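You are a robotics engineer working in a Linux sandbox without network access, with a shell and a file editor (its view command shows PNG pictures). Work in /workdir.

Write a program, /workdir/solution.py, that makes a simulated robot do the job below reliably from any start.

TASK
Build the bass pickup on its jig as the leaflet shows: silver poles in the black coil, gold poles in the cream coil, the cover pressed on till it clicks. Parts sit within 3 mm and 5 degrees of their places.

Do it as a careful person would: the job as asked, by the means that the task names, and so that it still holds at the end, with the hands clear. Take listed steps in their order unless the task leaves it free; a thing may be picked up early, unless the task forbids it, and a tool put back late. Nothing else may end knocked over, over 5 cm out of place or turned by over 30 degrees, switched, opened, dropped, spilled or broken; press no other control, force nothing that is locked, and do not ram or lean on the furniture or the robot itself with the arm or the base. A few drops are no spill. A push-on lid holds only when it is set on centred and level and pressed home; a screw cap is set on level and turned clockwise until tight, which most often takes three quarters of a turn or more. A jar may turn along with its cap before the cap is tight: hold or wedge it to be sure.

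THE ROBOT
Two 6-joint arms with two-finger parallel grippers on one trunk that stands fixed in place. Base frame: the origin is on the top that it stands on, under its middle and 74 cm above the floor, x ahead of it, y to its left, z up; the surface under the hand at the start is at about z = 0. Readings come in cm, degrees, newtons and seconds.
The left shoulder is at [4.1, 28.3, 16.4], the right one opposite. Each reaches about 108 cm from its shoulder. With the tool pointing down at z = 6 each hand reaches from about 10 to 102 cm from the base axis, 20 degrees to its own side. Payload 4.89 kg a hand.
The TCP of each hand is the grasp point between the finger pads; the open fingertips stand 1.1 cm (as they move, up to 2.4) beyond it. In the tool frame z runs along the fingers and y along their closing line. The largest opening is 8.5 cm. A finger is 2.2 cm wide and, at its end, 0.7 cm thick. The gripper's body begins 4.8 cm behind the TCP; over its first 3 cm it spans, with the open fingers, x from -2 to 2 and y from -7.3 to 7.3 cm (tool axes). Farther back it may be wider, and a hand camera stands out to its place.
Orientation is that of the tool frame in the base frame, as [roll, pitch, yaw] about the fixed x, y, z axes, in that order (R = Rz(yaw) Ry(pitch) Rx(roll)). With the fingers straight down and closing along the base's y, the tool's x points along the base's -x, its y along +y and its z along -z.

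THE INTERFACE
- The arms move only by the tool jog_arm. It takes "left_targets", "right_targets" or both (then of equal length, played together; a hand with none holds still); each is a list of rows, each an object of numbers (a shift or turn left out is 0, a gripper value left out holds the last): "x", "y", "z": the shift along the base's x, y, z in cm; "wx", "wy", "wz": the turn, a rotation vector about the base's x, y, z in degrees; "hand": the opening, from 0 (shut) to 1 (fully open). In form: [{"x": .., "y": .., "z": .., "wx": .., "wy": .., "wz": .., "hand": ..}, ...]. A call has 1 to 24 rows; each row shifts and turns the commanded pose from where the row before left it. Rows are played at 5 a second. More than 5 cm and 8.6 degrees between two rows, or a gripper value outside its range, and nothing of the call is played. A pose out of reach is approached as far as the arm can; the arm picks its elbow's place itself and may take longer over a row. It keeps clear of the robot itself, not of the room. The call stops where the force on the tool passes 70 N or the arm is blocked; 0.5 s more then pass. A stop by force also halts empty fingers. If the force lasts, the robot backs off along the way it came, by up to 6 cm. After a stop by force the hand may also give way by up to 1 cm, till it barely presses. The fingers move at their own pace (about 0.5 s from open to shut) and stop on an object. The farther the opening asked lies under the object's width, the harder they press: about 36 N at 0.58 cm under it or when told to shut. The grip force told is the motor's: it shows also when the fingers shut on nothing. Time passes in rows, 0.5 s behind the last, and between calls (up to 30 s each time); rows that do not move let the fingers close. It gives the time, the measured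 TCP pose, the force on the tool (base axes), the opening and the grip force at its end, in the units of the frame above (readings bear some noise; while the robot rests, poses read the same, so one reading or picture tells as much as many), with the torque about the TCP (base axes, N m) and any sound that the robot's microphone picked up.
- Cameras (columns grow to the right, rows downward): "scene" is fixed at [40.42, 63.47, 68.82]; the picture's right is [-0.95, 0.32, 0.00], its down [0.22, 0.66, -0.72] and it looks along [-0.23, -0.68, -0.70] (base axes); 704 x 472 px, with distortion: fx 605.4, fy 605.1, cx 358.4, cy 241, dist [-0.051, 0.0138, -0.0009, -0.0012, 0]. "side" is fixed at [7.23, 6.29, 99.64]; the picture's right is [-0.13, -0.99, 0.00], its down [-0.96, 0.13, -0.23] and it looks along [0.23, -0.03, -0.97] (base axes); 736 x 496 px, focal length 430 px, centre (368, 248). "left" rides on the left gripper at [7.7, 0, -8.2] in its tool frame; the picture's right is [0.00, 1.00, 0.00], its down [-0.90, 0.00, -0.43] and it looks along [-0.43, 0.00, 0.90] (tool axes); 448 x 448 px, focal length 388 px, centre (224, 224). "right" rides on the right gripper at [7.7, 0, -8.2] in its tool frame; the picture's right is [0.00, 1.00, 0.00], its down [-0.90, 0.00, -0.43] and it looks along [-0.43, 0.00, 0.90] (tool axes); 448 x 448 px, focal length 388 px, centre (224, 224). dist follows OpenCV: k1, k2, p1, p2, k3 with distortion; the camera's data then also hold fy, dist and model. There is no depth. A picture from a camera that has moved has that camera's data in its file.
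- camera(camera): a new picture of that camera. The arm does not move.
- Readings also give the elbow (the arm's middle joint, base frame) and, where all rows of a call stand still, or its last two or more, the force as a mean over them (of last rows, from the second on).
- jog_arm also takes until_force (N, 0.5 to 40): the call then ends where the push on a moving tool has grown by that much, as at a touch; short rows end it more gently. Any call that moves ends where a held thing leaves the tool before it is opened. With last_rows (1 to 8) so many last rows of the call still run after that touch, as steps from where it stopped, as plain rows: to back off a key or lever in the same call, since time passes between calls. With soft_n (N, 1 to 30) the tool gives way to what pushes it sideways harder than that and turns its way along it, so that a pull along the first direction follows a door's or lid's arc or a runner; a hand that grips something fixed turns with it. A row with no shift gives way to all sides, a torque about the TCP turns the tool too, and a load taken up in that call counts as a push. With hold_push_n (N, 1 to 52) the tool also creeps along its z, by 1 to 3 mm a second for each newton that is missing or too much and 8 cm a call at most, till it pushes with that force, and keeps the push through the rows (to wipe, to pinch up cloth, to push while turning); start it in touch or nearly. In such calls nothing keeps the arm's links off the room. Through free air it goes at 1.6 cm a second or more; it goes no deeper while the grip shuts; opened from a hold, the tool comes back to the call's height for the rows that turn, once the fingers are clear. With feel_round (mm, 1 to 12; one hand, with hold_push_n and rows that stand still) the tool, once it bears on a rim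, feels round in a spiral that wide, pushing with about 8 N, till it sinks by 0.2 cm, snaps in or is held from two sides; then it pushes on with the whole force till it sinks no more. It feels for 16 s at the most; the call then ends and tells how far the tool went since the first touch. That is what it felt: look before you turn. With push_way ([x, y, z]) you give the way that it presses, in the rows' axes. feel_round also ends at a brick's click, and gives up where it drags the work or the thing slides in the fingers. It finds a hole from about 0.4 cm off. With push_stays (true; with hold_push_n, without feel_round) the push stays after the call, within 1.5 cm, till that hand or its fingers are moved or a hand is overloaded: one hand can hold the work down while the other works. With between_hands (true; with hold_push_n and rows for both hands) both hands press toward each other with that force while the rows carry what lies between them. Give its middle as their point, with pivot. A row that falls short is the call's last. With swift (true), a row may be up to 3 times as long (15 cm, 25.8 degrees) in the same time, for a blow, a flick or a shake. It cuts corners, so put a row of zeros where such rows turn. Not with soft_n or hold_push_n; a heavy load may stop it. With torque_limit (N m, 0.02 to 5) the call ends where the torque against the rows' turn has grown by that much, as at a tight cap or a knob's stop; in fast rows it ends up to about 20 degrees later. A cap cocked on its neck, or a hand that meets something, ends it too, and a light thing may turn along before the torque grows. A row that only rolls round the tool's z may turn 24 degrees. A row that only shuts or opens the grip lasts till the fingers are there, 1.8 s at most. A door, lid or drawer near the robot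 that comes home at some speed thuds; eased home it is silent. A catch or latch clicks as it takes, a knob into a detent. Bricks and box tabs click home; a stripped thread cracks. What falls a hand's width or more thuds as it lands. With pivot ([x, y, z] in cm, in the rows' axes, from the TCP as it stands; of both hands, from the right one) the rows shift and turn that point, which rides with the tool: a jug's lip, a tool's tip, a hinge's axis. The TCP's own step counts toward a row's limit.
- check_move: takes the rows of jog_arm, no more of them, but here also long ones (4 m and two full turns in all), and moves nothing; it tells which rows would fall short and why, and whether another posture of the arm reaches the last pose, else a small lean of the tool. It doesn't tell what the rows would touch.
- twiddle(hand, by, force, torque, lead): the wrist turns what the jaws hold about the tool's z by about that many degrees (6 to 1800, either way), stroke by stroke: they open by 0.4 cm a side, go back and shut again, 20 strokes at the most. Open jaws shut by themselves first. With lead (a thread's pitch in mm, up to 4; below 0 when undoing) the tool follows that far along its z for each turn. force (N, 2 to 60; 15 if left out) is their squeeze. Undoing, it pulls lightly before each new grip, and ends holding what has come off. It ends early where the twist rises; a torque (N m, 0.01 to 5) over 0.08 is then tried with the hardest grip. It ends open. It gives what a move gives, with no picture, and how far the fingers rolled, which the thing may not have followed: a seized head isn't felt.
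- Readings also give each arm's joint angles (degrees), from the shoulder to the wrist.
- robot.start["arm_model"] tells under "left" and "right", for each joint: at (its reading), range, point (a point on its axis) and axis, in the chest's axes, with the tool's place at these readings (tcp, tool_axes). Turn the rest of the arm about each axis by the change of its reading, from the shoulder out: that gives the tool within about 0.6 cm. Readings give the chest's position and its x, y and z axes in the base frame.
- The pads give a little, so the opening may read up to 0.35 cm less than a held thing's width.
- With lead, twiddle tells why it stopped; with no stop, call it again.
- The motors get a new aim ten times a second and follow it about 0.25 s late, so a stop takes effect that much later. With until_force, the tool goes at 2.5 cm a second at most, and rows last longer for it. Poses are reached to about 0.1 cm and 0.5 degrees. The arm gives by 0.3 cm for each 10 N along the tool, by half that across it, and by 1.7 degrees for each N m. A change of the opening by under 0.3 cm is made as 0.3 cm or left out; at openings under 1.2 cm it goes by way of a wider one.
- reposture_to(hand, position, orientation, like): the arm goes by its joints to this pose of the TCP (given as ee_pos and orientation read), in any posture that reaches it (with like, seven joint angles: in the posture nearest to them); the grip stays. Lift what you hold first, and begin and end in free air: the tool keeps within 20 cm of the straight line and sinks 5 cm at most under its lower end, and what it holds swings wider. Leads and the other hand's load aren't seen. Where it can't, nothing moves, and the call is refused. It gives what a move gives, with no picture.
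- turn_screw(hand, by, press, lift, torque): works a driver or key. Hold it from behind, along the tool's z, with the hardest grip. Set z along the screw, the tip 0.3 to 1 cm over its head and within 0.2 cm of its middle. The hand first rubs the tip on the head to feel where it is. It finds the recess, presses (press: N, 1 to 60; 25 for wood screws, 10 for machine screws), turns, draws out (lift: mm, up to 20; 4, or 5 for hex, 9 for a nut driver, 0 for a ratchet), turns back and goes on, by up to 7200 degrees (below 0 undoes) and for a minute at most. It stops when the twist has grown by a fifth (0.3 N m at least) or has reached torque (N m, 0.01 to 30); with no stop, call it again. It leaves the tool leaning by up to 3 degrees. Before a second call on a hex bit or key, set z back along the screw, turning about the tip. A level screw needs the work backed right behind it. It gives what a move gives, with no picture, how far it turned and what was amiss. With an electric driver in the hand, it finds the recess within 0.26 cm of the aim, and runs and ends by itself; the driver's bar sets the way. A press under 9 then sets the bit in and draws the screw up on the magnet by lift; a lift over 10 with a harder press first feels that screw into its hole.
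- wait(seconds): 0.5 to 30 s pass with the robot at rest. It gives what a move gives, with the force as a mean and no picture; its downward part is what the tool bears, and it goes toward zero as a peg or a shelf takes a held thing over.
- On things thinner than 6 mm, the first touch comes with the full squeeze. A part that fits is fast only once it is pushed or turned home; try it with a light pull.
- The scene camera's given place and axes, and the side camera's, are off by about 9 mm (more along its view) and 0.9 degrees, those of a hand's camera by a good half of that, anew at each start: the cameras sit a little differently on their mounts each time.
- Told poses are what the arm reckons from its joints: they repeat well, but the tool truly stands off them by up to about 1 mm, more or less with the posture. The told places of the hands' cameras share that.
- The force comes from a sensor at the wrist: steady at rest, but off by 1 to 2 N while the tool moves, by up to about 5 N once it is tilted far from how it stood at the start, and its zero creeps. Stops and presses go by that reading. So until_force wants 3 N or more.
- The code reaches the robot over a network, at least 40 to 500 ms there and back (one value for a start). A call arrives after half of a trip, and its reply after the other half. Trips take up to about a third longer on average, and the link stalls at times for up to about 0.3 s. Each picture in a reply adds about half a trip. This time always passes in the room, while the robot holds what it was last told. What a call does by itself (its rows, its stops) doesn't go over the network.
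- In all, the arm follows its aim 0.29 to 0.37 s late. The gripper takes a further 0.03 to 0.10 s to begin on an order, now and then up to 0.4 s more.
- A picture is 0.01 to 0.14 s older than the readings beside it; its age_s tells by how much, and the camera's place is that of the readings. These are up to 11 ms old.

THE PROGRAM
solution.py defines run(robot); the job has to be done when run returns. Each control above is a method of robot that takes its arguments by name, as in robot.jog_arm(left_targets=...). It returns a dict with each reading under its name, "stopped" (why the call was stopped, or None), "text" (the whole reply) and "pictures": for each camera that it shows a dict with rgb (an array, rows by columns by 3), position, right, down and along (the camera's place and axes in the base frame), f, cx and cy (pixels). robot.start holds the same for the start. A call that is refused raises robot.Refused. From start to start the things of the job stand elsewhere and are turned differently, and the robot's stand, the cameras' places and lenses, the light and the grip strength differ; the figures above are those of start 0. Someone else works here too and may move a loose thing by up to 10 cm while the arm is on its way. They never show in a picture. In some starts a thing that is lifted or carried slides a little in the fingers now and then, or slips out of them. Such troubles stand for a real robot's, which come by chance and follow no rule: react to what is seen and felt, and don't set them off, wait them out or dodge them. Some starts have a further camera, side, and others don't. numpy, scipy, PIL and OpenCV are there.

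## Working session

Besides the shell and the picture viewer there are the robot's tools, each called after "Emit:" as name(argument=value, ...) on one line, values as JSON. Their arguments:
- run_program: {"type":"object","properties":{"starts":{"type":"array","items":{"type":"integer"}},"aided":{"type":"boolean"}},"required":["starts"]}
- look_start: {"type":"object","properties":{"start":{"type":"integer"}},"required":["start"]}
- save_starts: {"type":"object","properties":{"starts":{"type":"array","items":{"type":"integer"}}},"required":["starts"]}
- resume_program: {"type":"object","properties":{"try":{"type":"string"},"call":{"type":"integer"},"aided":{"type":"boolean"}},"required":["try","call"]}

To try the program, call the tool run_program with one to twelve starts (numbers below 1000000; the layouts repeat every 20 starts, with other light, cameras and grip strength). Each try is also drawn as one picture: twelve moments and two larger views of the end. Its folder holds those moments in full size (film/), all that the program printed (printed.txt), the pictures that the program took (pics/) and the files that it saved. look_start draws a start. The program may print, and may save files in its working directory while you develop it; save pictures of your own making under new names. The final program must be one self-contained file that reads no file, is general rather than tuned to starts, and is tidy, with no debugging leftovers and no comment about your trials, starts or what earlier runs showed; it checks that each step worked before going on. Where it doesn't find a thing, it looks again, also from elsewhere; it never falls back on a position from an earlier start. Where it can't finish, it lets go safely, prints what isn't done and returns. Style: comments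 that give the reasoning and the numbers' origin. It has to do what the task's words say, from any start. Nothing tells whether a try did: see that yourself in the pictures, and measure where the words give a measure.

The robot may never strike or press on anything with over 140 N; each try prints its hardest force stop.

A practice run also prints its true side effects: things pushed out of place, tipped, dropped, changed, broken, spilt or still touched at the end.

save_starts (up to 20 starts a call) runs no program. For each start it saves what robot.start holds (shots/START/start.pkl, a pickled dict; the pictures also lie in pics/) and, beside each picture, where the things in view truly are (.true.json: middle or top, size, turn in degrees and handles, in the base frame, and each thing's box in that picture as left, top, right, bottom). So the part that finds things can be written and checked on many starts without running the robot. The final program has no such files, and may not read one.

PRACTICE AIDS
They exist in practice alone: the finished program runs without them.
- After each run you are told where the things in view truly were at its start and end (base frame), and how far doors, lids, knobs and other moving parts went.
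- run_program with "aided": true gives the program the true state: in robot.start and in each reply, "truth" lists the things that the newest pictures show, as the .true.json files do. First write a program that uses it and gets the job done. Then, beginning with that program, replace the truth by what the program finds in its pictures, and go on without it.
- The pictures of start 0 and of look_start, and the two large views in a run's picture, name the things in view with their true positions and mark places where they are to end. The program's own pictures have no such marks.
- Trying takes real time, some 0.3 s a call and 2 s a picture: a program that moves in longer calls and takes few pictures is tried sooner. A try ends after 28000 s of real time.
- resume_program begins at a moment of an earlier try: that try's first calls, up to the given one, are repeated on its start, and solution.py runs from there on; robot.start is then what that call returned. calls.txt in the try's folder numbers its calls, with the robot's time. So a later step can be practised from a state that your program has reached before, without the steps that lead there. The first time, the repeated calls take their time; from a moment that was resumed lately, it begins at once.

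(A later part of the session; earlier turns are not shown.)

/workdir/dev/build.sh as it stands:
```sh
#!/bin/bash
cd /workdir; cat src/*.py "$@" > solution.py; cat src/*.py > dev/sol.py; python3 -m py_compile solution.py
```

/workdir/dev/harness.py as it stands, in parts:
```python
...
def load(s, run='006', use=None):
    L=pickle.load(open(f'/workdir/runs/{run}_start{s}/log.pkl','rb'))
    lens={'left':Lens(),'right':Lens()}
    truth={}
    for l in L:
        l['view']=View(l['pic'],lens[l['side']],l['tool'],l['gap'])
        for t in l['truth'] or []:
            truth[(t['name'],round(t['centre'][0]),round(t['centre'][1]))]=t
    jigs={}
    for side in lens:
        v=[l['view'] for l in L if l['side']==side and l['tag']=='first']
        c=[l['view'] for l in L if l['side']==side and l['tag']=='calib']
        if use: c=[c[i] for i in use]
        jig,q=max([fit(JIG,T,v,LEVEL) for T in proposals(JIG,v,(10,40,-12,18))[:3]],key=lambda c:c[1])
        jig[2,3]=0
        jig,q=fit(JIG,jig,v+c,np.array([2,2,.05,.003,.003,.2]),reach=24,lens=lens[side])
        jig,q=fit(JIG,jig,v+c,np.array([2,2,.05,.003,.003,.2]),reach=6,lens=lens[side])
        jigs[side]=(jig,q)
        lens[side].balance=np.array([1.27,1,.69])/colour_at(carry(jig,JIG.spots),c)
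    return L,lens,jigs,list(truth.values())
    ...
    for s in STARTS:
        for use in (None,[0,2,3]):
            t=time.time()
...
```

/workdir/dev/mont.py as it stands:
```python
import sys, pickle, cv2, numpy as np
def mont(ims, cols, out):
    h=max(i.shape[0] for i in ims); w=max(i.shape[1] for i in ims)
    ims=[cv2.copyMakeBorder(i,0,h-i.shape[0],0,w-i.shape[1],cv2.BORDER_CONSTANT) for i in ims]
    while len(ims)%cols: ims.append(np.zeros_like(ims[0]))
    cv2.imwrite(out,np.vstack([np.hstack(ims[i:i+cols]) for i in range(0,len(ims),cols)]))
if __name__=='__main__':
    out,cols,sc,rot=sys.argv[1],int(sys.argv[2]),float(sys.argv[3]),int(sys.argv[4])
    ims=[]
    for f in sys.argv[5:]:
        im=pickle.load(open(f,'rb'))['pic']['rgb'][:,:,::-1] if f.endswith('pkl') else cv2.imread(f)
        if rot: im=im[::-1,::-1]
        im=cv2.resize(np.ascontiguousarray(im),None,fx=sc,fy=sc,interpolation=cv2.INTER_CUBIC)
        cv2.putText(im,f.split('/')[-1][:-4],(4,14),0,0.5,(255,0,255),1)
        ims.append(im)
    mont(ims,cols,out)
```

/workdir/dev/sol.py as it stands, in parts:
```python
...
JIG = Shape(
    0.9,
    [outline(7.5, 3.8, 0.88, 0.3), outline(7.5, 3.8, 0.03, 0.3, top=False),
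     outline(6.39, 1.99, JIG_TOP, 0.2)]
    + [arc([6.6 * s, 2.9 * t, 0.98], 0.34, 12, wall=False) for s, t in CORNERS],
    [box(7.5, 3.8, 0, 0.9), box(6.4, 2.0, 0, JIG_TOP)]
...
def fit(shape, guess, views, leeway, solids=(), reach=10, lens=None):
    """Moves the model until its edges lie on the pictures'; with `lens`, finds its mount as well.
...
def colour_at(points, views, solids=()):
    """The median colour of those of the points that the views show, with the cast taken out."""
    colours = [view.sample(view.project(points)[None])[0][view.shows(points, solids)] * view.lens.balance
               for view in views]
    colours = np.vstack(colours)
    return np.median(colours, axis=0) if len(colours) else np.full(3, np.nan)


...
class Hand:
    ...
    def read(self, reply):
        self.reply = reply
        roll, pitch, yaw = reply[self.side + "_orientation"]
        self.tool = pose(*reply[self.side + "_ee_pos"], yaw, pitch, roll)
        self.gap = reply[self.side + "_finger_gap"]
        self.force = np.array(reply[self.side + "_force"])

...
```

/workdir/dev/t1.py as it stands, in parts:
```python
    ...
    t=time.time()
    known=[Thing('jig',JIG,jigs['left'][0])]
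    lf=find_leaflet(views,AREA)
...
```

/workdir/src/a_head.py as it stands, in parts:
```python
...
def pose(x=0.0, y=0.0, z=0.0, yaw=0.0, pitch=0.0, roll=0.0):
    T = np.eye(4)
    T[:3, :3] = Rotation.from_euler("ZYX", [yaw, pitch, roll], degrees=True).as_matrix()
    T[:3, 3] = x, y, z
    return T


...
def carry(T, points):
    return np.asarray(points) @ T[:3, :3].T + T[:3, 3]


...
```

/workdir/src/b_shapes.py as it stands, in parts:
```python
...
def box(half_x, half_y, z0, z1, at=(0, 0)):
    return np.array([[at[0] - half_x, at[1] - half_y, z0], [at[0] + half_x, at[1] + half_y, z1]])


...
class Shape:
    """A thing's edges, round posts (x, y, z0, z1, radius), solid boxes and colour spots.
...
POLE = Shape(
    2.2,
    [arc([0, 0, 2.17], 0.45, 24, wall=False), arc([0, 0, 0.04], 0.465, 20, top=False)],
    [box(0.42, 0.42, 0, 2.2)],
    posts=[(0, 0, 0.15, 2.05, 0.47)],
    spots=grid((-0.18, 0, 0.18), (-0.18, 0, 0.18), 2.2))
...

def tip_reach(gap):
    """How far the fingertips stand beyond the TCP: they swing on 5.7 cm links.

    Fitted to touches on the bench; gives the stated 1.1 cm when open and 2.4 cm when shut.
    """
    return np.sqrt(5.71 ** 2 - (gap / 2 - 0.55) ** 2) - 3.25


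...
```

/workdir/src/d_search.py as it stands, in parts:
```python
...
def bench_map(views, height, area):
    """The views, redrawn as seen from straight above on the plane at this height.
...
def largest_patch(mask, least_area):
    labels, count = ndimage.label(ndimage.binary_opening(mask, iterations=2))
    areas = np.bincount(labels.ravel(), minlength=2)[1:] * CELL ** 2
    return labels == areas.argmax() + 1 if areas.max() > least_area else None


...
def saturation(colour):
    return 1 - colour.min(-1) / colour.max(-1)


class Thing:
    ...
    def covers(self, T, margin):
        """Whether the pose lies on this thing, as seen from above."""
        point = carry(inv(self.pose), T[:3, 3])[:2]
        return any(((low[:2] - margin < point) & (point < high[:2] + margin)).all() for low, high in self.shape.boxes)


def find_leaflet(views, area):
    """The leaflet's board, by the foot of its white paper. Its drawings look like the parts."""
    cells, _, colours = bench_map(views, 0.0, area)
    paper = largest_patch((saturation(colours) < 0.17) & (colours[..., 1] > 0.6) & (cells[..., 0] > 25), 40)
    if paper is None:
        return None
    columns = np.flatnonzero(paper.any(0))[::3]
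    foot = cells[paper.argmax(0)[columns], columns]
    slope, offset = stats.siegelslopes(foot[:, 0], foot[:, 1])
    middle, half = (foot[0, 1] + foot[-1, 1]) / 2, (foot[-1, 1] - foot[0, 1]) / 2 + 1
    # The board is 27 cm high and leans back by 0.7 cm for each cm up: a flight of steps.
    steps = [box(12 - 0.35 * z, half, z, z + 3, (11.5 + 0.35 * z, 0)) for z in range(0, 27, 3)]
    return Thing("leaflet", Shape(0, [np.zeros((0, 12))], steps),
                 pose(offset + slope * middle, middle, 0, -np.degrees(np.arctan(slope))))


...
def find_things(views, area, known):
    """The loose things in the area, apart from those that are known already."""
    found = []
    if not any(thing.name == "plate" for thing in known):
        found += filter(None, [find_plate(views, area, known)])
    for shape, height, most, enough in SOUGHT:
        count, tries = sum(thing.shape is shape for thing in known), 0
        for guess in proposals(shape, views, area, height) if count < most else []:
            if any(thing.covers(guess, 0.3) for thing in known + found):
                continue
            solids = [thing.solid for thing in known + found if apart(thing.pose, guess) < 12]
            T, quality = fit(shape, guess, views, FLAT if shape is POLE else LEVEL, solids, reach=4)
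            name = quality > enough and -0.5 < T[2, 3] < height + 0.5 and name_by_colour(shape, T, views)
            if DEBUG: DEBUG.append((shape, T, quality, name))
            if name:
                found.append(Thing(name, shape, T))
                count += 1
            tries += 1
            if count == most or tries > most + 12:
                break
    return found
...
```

```bash
cd /workdir/dev; python3 - <<'E'
s=open('harness.py').read()
s=s.replace("        jig,q=fit(JIG,jig,v+c,np.array([2,2,.05,.003,.003,.2]),reach=6,lens=lens[side])\n","        allv=[l['view'] for l in L if l['side']==side]\n        jig,q=fit(JIG,jig,allv,np.array([2,2,.05,.003,.003,.2]),reach=6,lens=lens[side])\n")
s=s.replace("for use in (None,[0,2,3]):","for use in (None,):")
open('harness.py','w').write(s)
E
python3 harness.py; cat > t2.py <<'E'
from harness import *
AREA=(-8,56,-40,40)
ims=[]
for s in (16,12,2):
    L,lens,jigs,truth=load(s)
    views=[l['view'] for l in L if l['tag'] in('survey','first')]
    cells,e,c=bench_map(views,0,AREA)
    ims.append(np.clip(c[::-1,::-1,::-1]*130,0,255).astype(np.uint8))
    ims.append(np.clip(np.dstack([saturation(c)*500]*3)[::-1,::-1],0,255).astype(np.uint8))
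mont([ims[i] for i in (0,2,4,1,3,5)],3,'../view/a.png')
E
python3 t2.py
```

```text
0 l [24.85  2.89 -0.02] 89.88 0.29 q0.96 [0.57 0.16 0.67] [-0.31  0.31  0.34] | 0 r [24.9   2.9  -0.07] 89.96 0.13 q0.96 [ 0.35 -0.02 -0.63] [-0.2   0.41 -0.01] | 1.1
1 l [29.8  -2.   -0.01] 89.93 0.26 q0.97 [ 0.42  0.04 -0.33] [ 0.46 -0.37 -0.55] | 1 r [29.74 -2.03  0.  ] 89.94 0.09 q0.97 [0.16 0.31 1.4 ] [-0.2  -0.89  0.23] | 1.0
2 l [24.79  2.98 -0.01] 89.84 0.24 q0.95 [ 0.62  0.43 -0.55] [0.14 0.06 0.09] | 2 r [24.73  3.01  0.01] 90.03 0.15 q0.96 [ 0.17 -0.32 -0.21] [ 0.14 -0.25 -0.19] | 1.0
3 l [29.8  -1.97 -0.08] 90.11 0.08 q0.95 [ 0.27 -0.12  0.17] [-0.55  0.13  0.33] | 3 r [29.82 -1.94 -0.03] 90.0 0.16 q0.98 [-0.03 -0.55  0.59] [0.01 0.18 0.2 ] | 1.0
4 l [29.8  -1.99 -0.04] 90.06 0.07 q0.97 [-0.01  0.13 -1.  ] [-0.38 -0.12 -0.05] | 4 r [29.85 -1.92 -0.02] 89.98 0.09 q0.99 [-0.02  0.02  0.23] [ 0.37 -0.1  -0.46] | 1.0
7 l [19.78  7.99  0.01] 89.94 0.1 q0.97 [-0.35  0.22  1.  ] [ 0.31 -0.2   0.33] | 7 r [19.74  8.08 -0.09] 89.85 0.09 q0.96 [-0.17 -0.26 -1.24] [ 0.21  0.   -0.23] | 1.1
9 l [29.78 -1.95 -0.06] 90.04 0.09 q0.95 [-0.49  0.15 -0.51] [-0.16 -0.05 -0.62] | 9 r [29.72 -1.9   0.  ] 90.02 0.15 q0.97 [-0.03 -0.27  1.46] [ 0.37 -0.22 -0.33] | 1.1
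12 l [24.79  8.09 -0.05] 90.09 0.17 q0.94 [-0.16  0.36  1.01] [-0.43  0.43 -0.17] | 12 r [24.84  8.09  0.  ] 90.0 0.08 q0.94 [-0.09  0.54  0.25] [ 0.15 -0.23 -0.3 ] | 1.0
13 l [29.81  3.01 -0.01] 90.04 0.13 q0.98 [-0.02  0.11 -0.18] [-0.09 -0.23 -0.29] | 13 r [29.73  3.04 -0.01] 89.93 0.15 q0.98 [0.48 0.12 0.54] [ 0.25 -0.29  0.34] | 1.1
14 l [29.8  -2.01  0.08] 90.05 0.13 q0.98 [-0.08  0.14 -0.14] [ 0.36 -0.15  0.02] | 14 r [29.82 -2.04  0.09] 90.05 0.06 q0.96 [-0.65 -0.19  0.69] [-0.88  0.31  0.14] | 1.0
16 l [29.85  8.02  0.02] 90.04 0.1 q0.94 [0.28 0.3  0.74] [0.66 0.69 0.14] | 16 r [29.84  8.07  0.1 ] 89.94 0.26 q0.93 [ 0.32 -0.28  0.15] [ 0.01 -0.33  0.13] | 1.1
18 l [19.78  2.99 -0.04] 90.13 0.16 q0.96 [ 0.04 -0.25  0.9 ] [-0.21 -0.2   0.03] | 18 r [19.78  2.92  0.01] 89.93 0.09 q0.97 [ 0.1  -0.16  0.14] [ 0.16 -0.25  0.22] | 1.1
```

View /workdir/view/a.png

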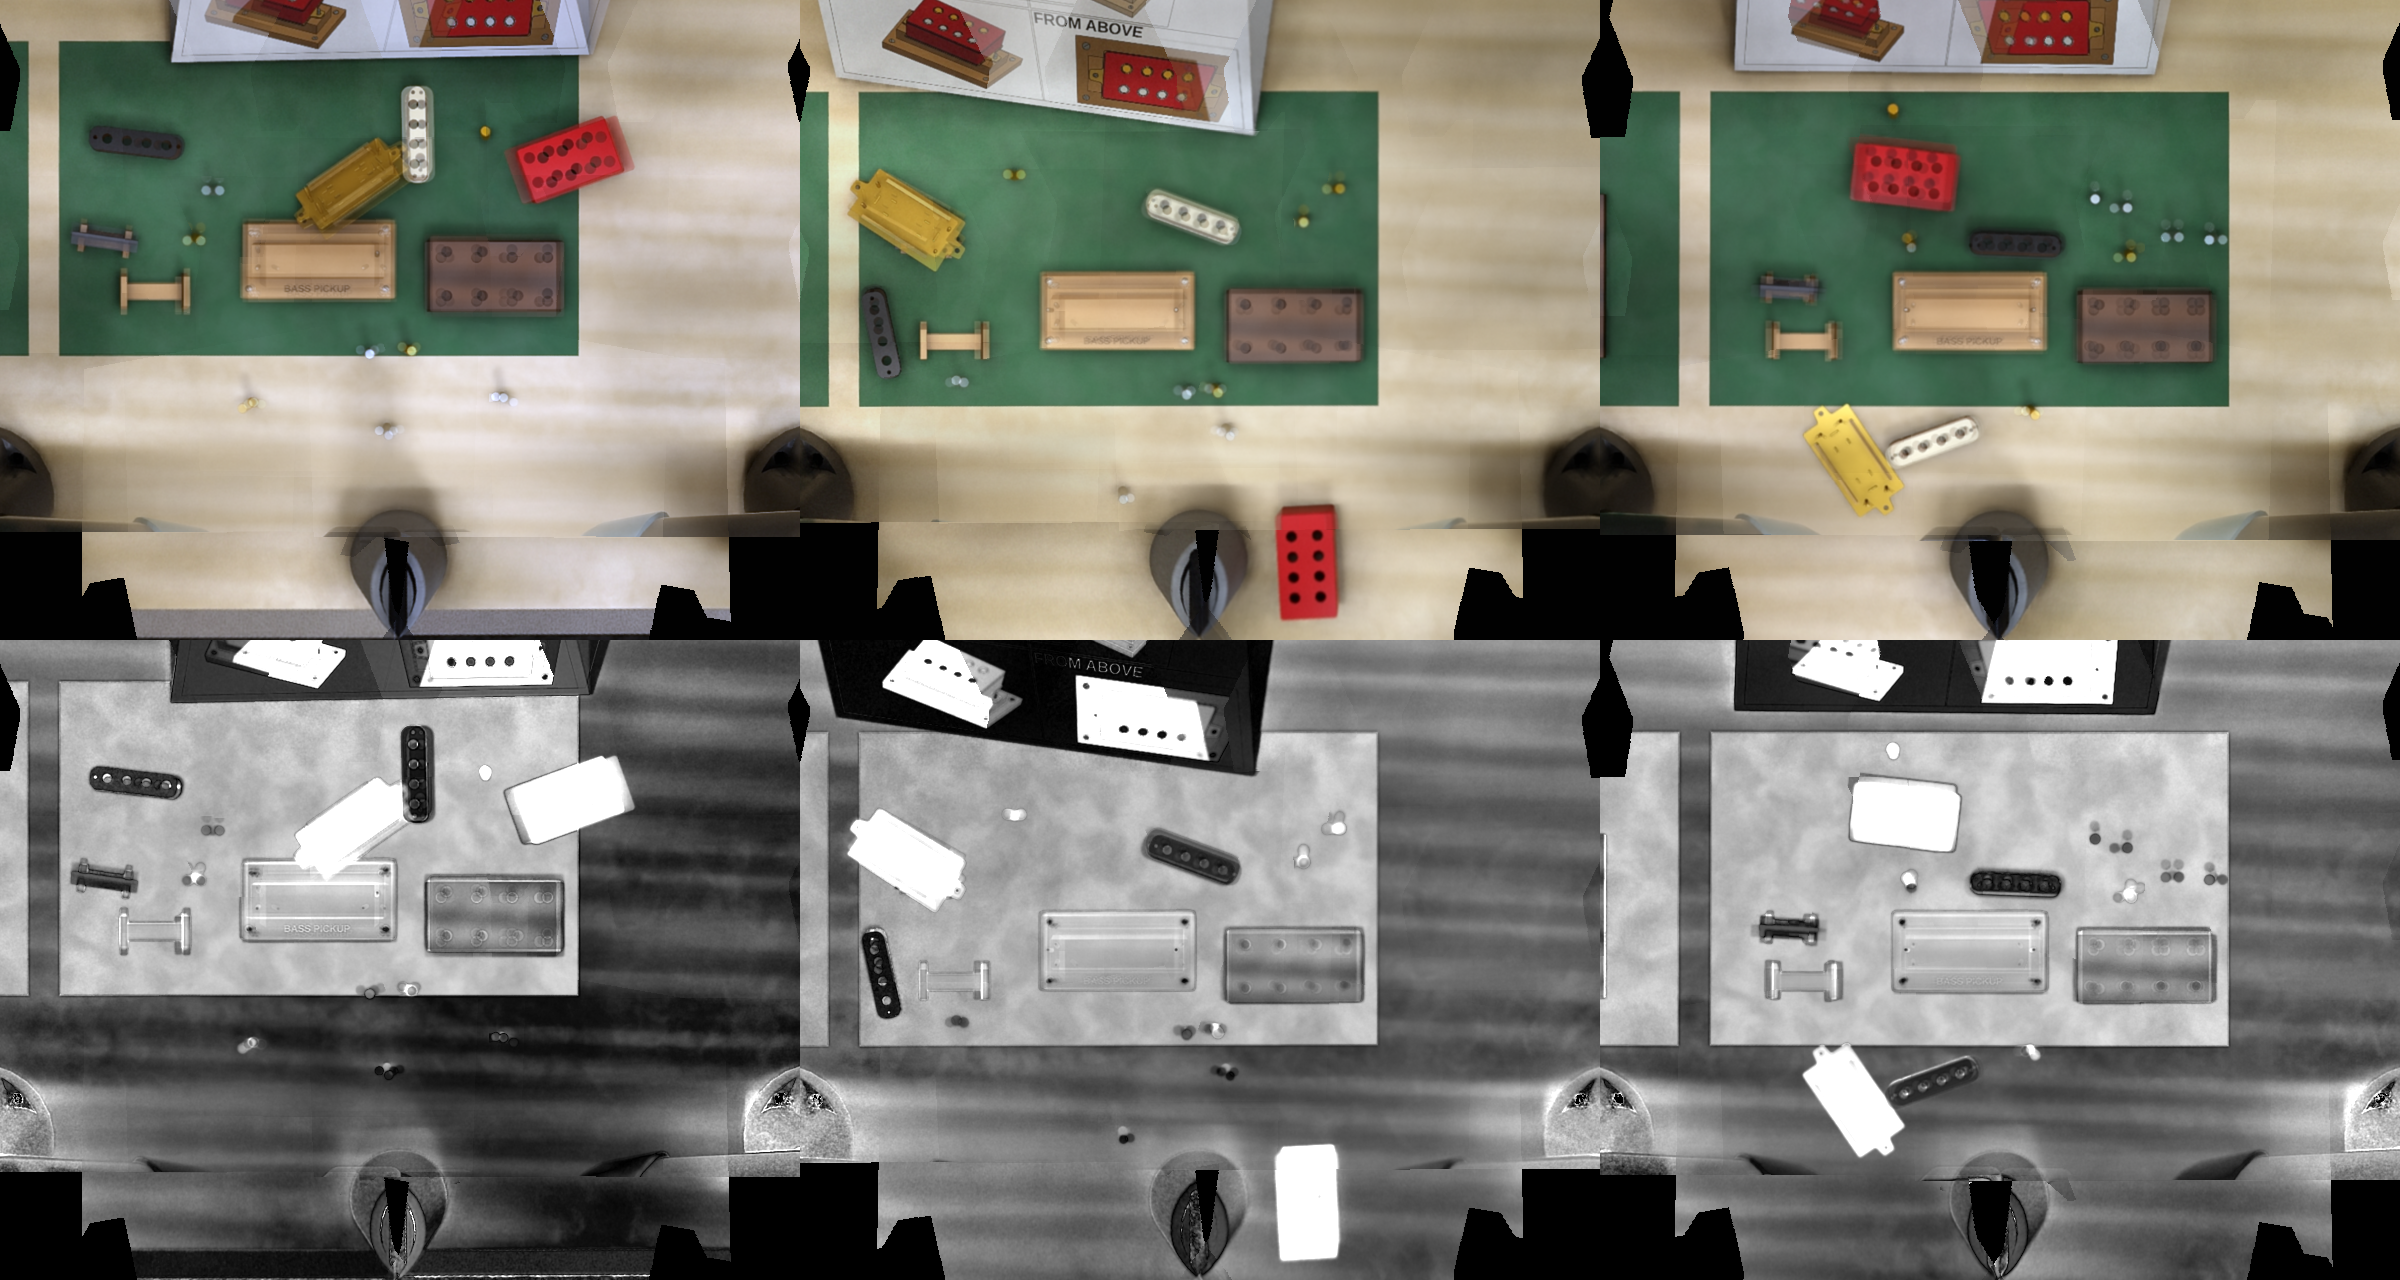

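```bash
cd /workdir; python3 - <<'E'
s=open('src/d_search.py').read()
s=s.replace('''    paper = largest_patch((saturation(colours) < 0.17) & (colours[..., 1] > 0.6) & (cells[..., 0] > 25), 40)
''','''    # Most bright cells are the bench's pale wood, and paper is bluer than that by 0.3.
    bright, warmth = colours.min(2) > 0.6, np.log(colours[..., 0] / colours[..., 2])
    paper = largest_patch(bright & (warmth < np.median(warmth[bright]) - 0.18) & (cells[..., 0] > 35), 30)
''')
s=s.replace('''            if any(thing.covers(guess, 0.3) for thing in known + found):
                continue
''','''            # The plate may lie over one of the larger things; nothing else overlaps.
            if any(thing.covers(guess, 0.55) for thing in known + found if thing.name != "plate" or shape is POLE):
                continue
''')
open('src/d_search.py','w').write(s)
s=open('src/b_shapes.py').read()
s=s.replace('''

def tip_reach''','''
# The camera mast at the robot's origin: its foot, the bracket over that, and the column.
MAST = Shape(0, [np.zeros((0, 12))],
             [box(4.8, 3.0, 0, 9), box(3.0, 4.8, 0, 9), box(4.1, 4.1, 0, 9),
              box(9.0, 2.8, 8.2, 10.8, (-1.3, 0)), box(9.0, 2.5, 10, 60, (-7, 0))])


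def tip_reach''',1)
open('src/b_shapes.py','w').write(s)
s=open('dev/harness.py').read()
s=s.replace("colour_at(carry(jig,JIG.spots),c)","colour_at(carry(jig,JIG.spots),allv)")
open('dev/harness.py','w').write(s)
s=open('dev/t1.py').read()
s=s.replace("known=[Thing('jig',JIG,jigs['left'][0])]","known=[Thing('jig',JIG,jigs['left'][0]),Thing('mast',MAST,np.eye(4))]; jy=known[0].pose[1,3]; AREA=(-6,56,jy-36,jy+34)")
open('dev/t1.py','w').write(s)
E
bash dev/build.sh; cd dev; python3 t1.py 2>&1 | sed 's/np.float64//g'
```

```text
--- 0 9.4s leaflet (array([46.83,  2.39]), -3, (22.0))
plate 0.97 tilt 12/12 | cover 0.95 d0.21 | rack 0.95 d0.21 | cream  0.93 d0.21 | black  0.88 d0.24 | plate  0.99 | silver 0.82 d0.20 | gold p 0.93 | gold p 0.89 | silver 0.71 | gold p 0.93 | silver 0.80 | silver 0.74 d0.22 | gold p 0.90 | FALSE(silver pole 0.64 at [ 1.6 -5.5  1.1] near bass cover 16.8)
   MISSED [('bar magnet', [36.1, 21.3, 1.3])]
   best rejected {'cover': 0, 'coil': 0, 'mag': (0.64), 'pole': (0.47), 'rest': 0}
--- 1 8.7s leaflet (array([51.7 ,  0.45]), 0, (21.9))
plate 0.98 tilt 1/0 | cover 0.90 | rack 1.00 | cream  0.97 | black  0.93 | magnet 0.96 | plate  0.98 | gold p 0.89 | silver 0.76 | gold p 0.92 | silver 0.78 | gold p 0.82 | silver 0.86 | silver 0.71 | gold p 0.89 | FALSE(silver pole 0.66 at [-5.6 -6.9  1.1] near bass cover 18.8)
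   MISSED []
   best rejected {'cover': 0, 'coil': 0, 'mag': 0, 'pole': (0.67), 'rest': 0}
--- 2 9.0s leaflet (array([48.77,  5.23]), -1, (22.2))
plate 0.91 tilt 0/0 | cover 0.84 | rack 0.99 | cream  0.83 | black  0.95 | magnet 0.88 | plate  0.98 | gold p 0.89 | silver 0.77 | silver 0.84 | silver 0.89 | silver 0.73 | gold p 0.86 | gold p 0.76 | gold p 0.77
   MISSED []
   best rejected {'cover': 0, 'coil': 0, 'mag': (0.64), 'pole': (0.56), 'rest': 0}
--- 3 9.3s leaflet (array([51.74, -4.62]), -1, (21.9))
plate 0.94 tilt 12/12 | cover 1.00 | rack 0.99 | cream  0.96 | black  0.94 | plate  1.00 | gold p 0.81 | silver 0.86 | gold p 0.94 | gold p 0.98 | silver 0.83 | silver 0.84 | gold p 0.84 | silver 0.96 | FALSE(silver pole 0.70 at [-5.4 -4.3  1.1] near gold pole piece 13.7) | FALSE(silver pole 0.85 at [ -5.4 -31.1   1.1] near bass cover 21.9) | FALSE(silver pole 0.77 at [ -5.1 -15.    1.1] near gold pole piece 13.4) | FALSE(silver pole 0.62 at [ 46.2 -28.4   1.1] near silver pole piece 2.1) | FALSE(silver pole 0.69 at [-2.9 -5.   1.1] near gold pole piece 11.2) | FALSE(silver pole 0.64 at [-3.8 -7.9  1.1] near gold pole piece 11.1)
   MISSED [('bar magnet', [35.9, 11.8, 1.3])]
   best rejected {'cover': 0, 'coil': 0, 'mag': (0.72), 'pole': (0.58), 'rest': 0}
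--- 4 9.7s leaflet (array([51.34, -1.64]), 3, (22.2))
plate 0.95 tilt 2/2 | cover 0.95 | rack 1.00 | black  0.97 | cream  0.95 | magnet 0.89 | gold p 0.90 | silver 0.86 | FALSE(silver pole 0.85 at [ 16.1 -33.3   1.1] near gold pole piece 0.1) | silver 0.88 | gold p 0.89 | silver 0.85 | gold p 0.89 | silver 0.84 | FALSE(silver pole 0.73 at [-5.5 -5.2  1.1] near silver pole piece 18.3) | FALSE(silver pole 0.80 at [-5.2 -6.1  1.1] near silver pole piece 17.7) | FALSE(silver pole 0.73 at [ -5.5 -17.2   1.1] near silver pole piece 17.6) | FALSE(silver pole 0.71 at [ -5.3 -15.5   1.1] near silver pole piece 17.0)
   MISSED [('gold pole piece', [16.0, -33.3, 1.1]), ('plate rest', [17.7, 14.1, 0.7])]
   best rejected {'cover': 0, 'coil': 0, 'mag': 0, 'pole': (0.5), 'rest': (0.74)}
--- 7 9.3s leaflet (array([43.04, 12.24]), 1, (23.7))
plate 0.96 tilt 1/0 | cover 0.80 | rack 0.93 | cream  0.94 | black  0.98 | magnet 0.92 | plate  1.00 | silver 0.80 | gold p 0.84 | gold p 0.90 | silver 0.75 | gold p 0.89 | gold p 0.95 | silver 0.80 | silver 0.79
   MISSED []
   best rejected {'cover': 0, 'coil': 0, 'mag': 0, 'pole': (0.57), 'rest': 0}
--- 9 9.6s leaflet (array([53.43, -1.6 ]), 2, (21.9))
plate 0.94 tilt 16/17 | cover 0.89 | rack 0.99 | cream  0.97 | black  0.92 | plate  0.99 | gold p 0.78 | silver 0.81 | gold p 0.84 | silver 0.69 | gold p 0.96 d0.21 | silver 0.80 | silver 0.86 | gold p 0.87 | FALSE(silver pole 0.68 at [-4.7 -6.4  1.1] near bass cover 17.9) | FALSE(silver pole 0.66 at [ -5.2 -15.9   1.1] near bass cover 21.3)
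   MISSED [('bar magnet', [31.9, 13.9, 1.3])]
   best rejected {'cover': 0, 'coil': 0, 'mag': (0.73), 'pole': (0.5), 'rest': 0}
--- 12 9.3s leaflet (array([44.4 ,  8.99]), -8, (17.2))
plate 0.99 tilt 13/14 | cover 0.95 d0.21 | rack 1.00 | cream  0.85 | black  0.96 | plate  1.00 | gold p 0.80 | silver 0.72 | silver 0.79 | gold p 0.78 | gold p 0.86 | gold p 0.88 | silver 0.83 | silver 0.83 | FALSE(gold pole 0.61 at [53.6 26.2  1.1] near gold pole piece 17.1) | FALSE(gold pole 0.69 at [52.2 29.7  1.1] near base plate 17.8) | FALSE(silver pole 0.67 at [20.2 33.9  1.1] near black coil 3.3)
   MISSED [('bar magnet', [31.7, 27.0, 1.3])]
   best rejected {'cover': 0, 'coil': 0, 'mag': (0.96), 'pole': (0.68), 'rest': 0}
--- 13 9.5s leaflet (array([52.11, -5.44]), -3, (21.9))
plate 0.97 tilt 2/0 | cover 0.94 | rack 0.98 | black  0.95 | magnet 0.99 | plate  1.00 | gold p 0.84 | gold p 0.83 | silver 0.85 | silver 0.78 | silver 0.87 | silver 0.81 | gold p 0.87 | FALSE(silver pole 0.78 at [19.8  1.3  1.1] near gold pole piece 0.1) | FALSE(silver pole 0.71 at [-3.9 -7.5  1.1] near gold pole piece 24.4)
   MISSED [('cream coil', [40.9, 5.2, 0.7]), ('gold pole piece', [19.9, 1.3, 1.1])]
   best rejected {'cover': 0, 'coil': (0.94), 'mag': (0.74), 'pole': (0.59), 'rest': 0}
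--- 14 9.7s leaflet (array([51.7 , -5.01]), 0, (22.0))
plate 0.95 tilt 15/16 | cover 0.88 | rack 0.99 | cream  0.91 | black  0.95 | plate  1.00 | gold p 0.91 | silver 0.69 | gold p 0.89 | gold p 0.86 | gold p 0.89 | silver 0.81 | silver 0.82 | silver 0.85
   MISSED [('bar magnet', [34.8, 14.5, 1.3])]
   best rejected {'cover': 0, 'coil': 0, 'mag': (0.74), 'pole': (0.51), 'rest': 0}
--- 16 9.6s leaflet (array([50.14,  1.87]), 1, (21.9))
plate 0.93 tilt 22/22 | cover 0.95 | rack 0.99 | cream  0.98 | black  0.97 | magnet 0.99 | plate  1.00 | gold p 0.88 | gold p 0.84 | silver 0.75 | gold p 0.77 | silver 0.71 | silver 0.82 | gold p 0.87 | silver 0.81 | FALSE(silver pole 0.61 at [33.2 31.2  1.1] near bar magnet 2.2) | FALSE(silver pole 0.63 at [ -4.1 -21.1   1.1] near silver pole piece 23.1)
   MISSED []
   best rejected {'cover': 0, 'coil': 0, 'mag': 0, 'pole': (0.6), 'rest': 0}
--- 18 8.7s leaflet (array([42.66,  1.09]), 3, (22.0))
plate 0.98 tilt 0/0 | cover 0.87 | rack 0.90 | cream  0.87 | black  0.96 | magnet 0.96 | plate  0.93 | silver 0.86 | gold p 0.70 | silver 0.69 | gold p 0.91 | silver 0.81 | gold p 0.86 | gold p 0.98
   MISSED [('silver pole piece', [7.9, -1.1, 1.1])]
   best rejected {'cover': 0, 'coil': 0, 'mag': (0.76), 'pole': (0.51), 'rest': 0}
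```

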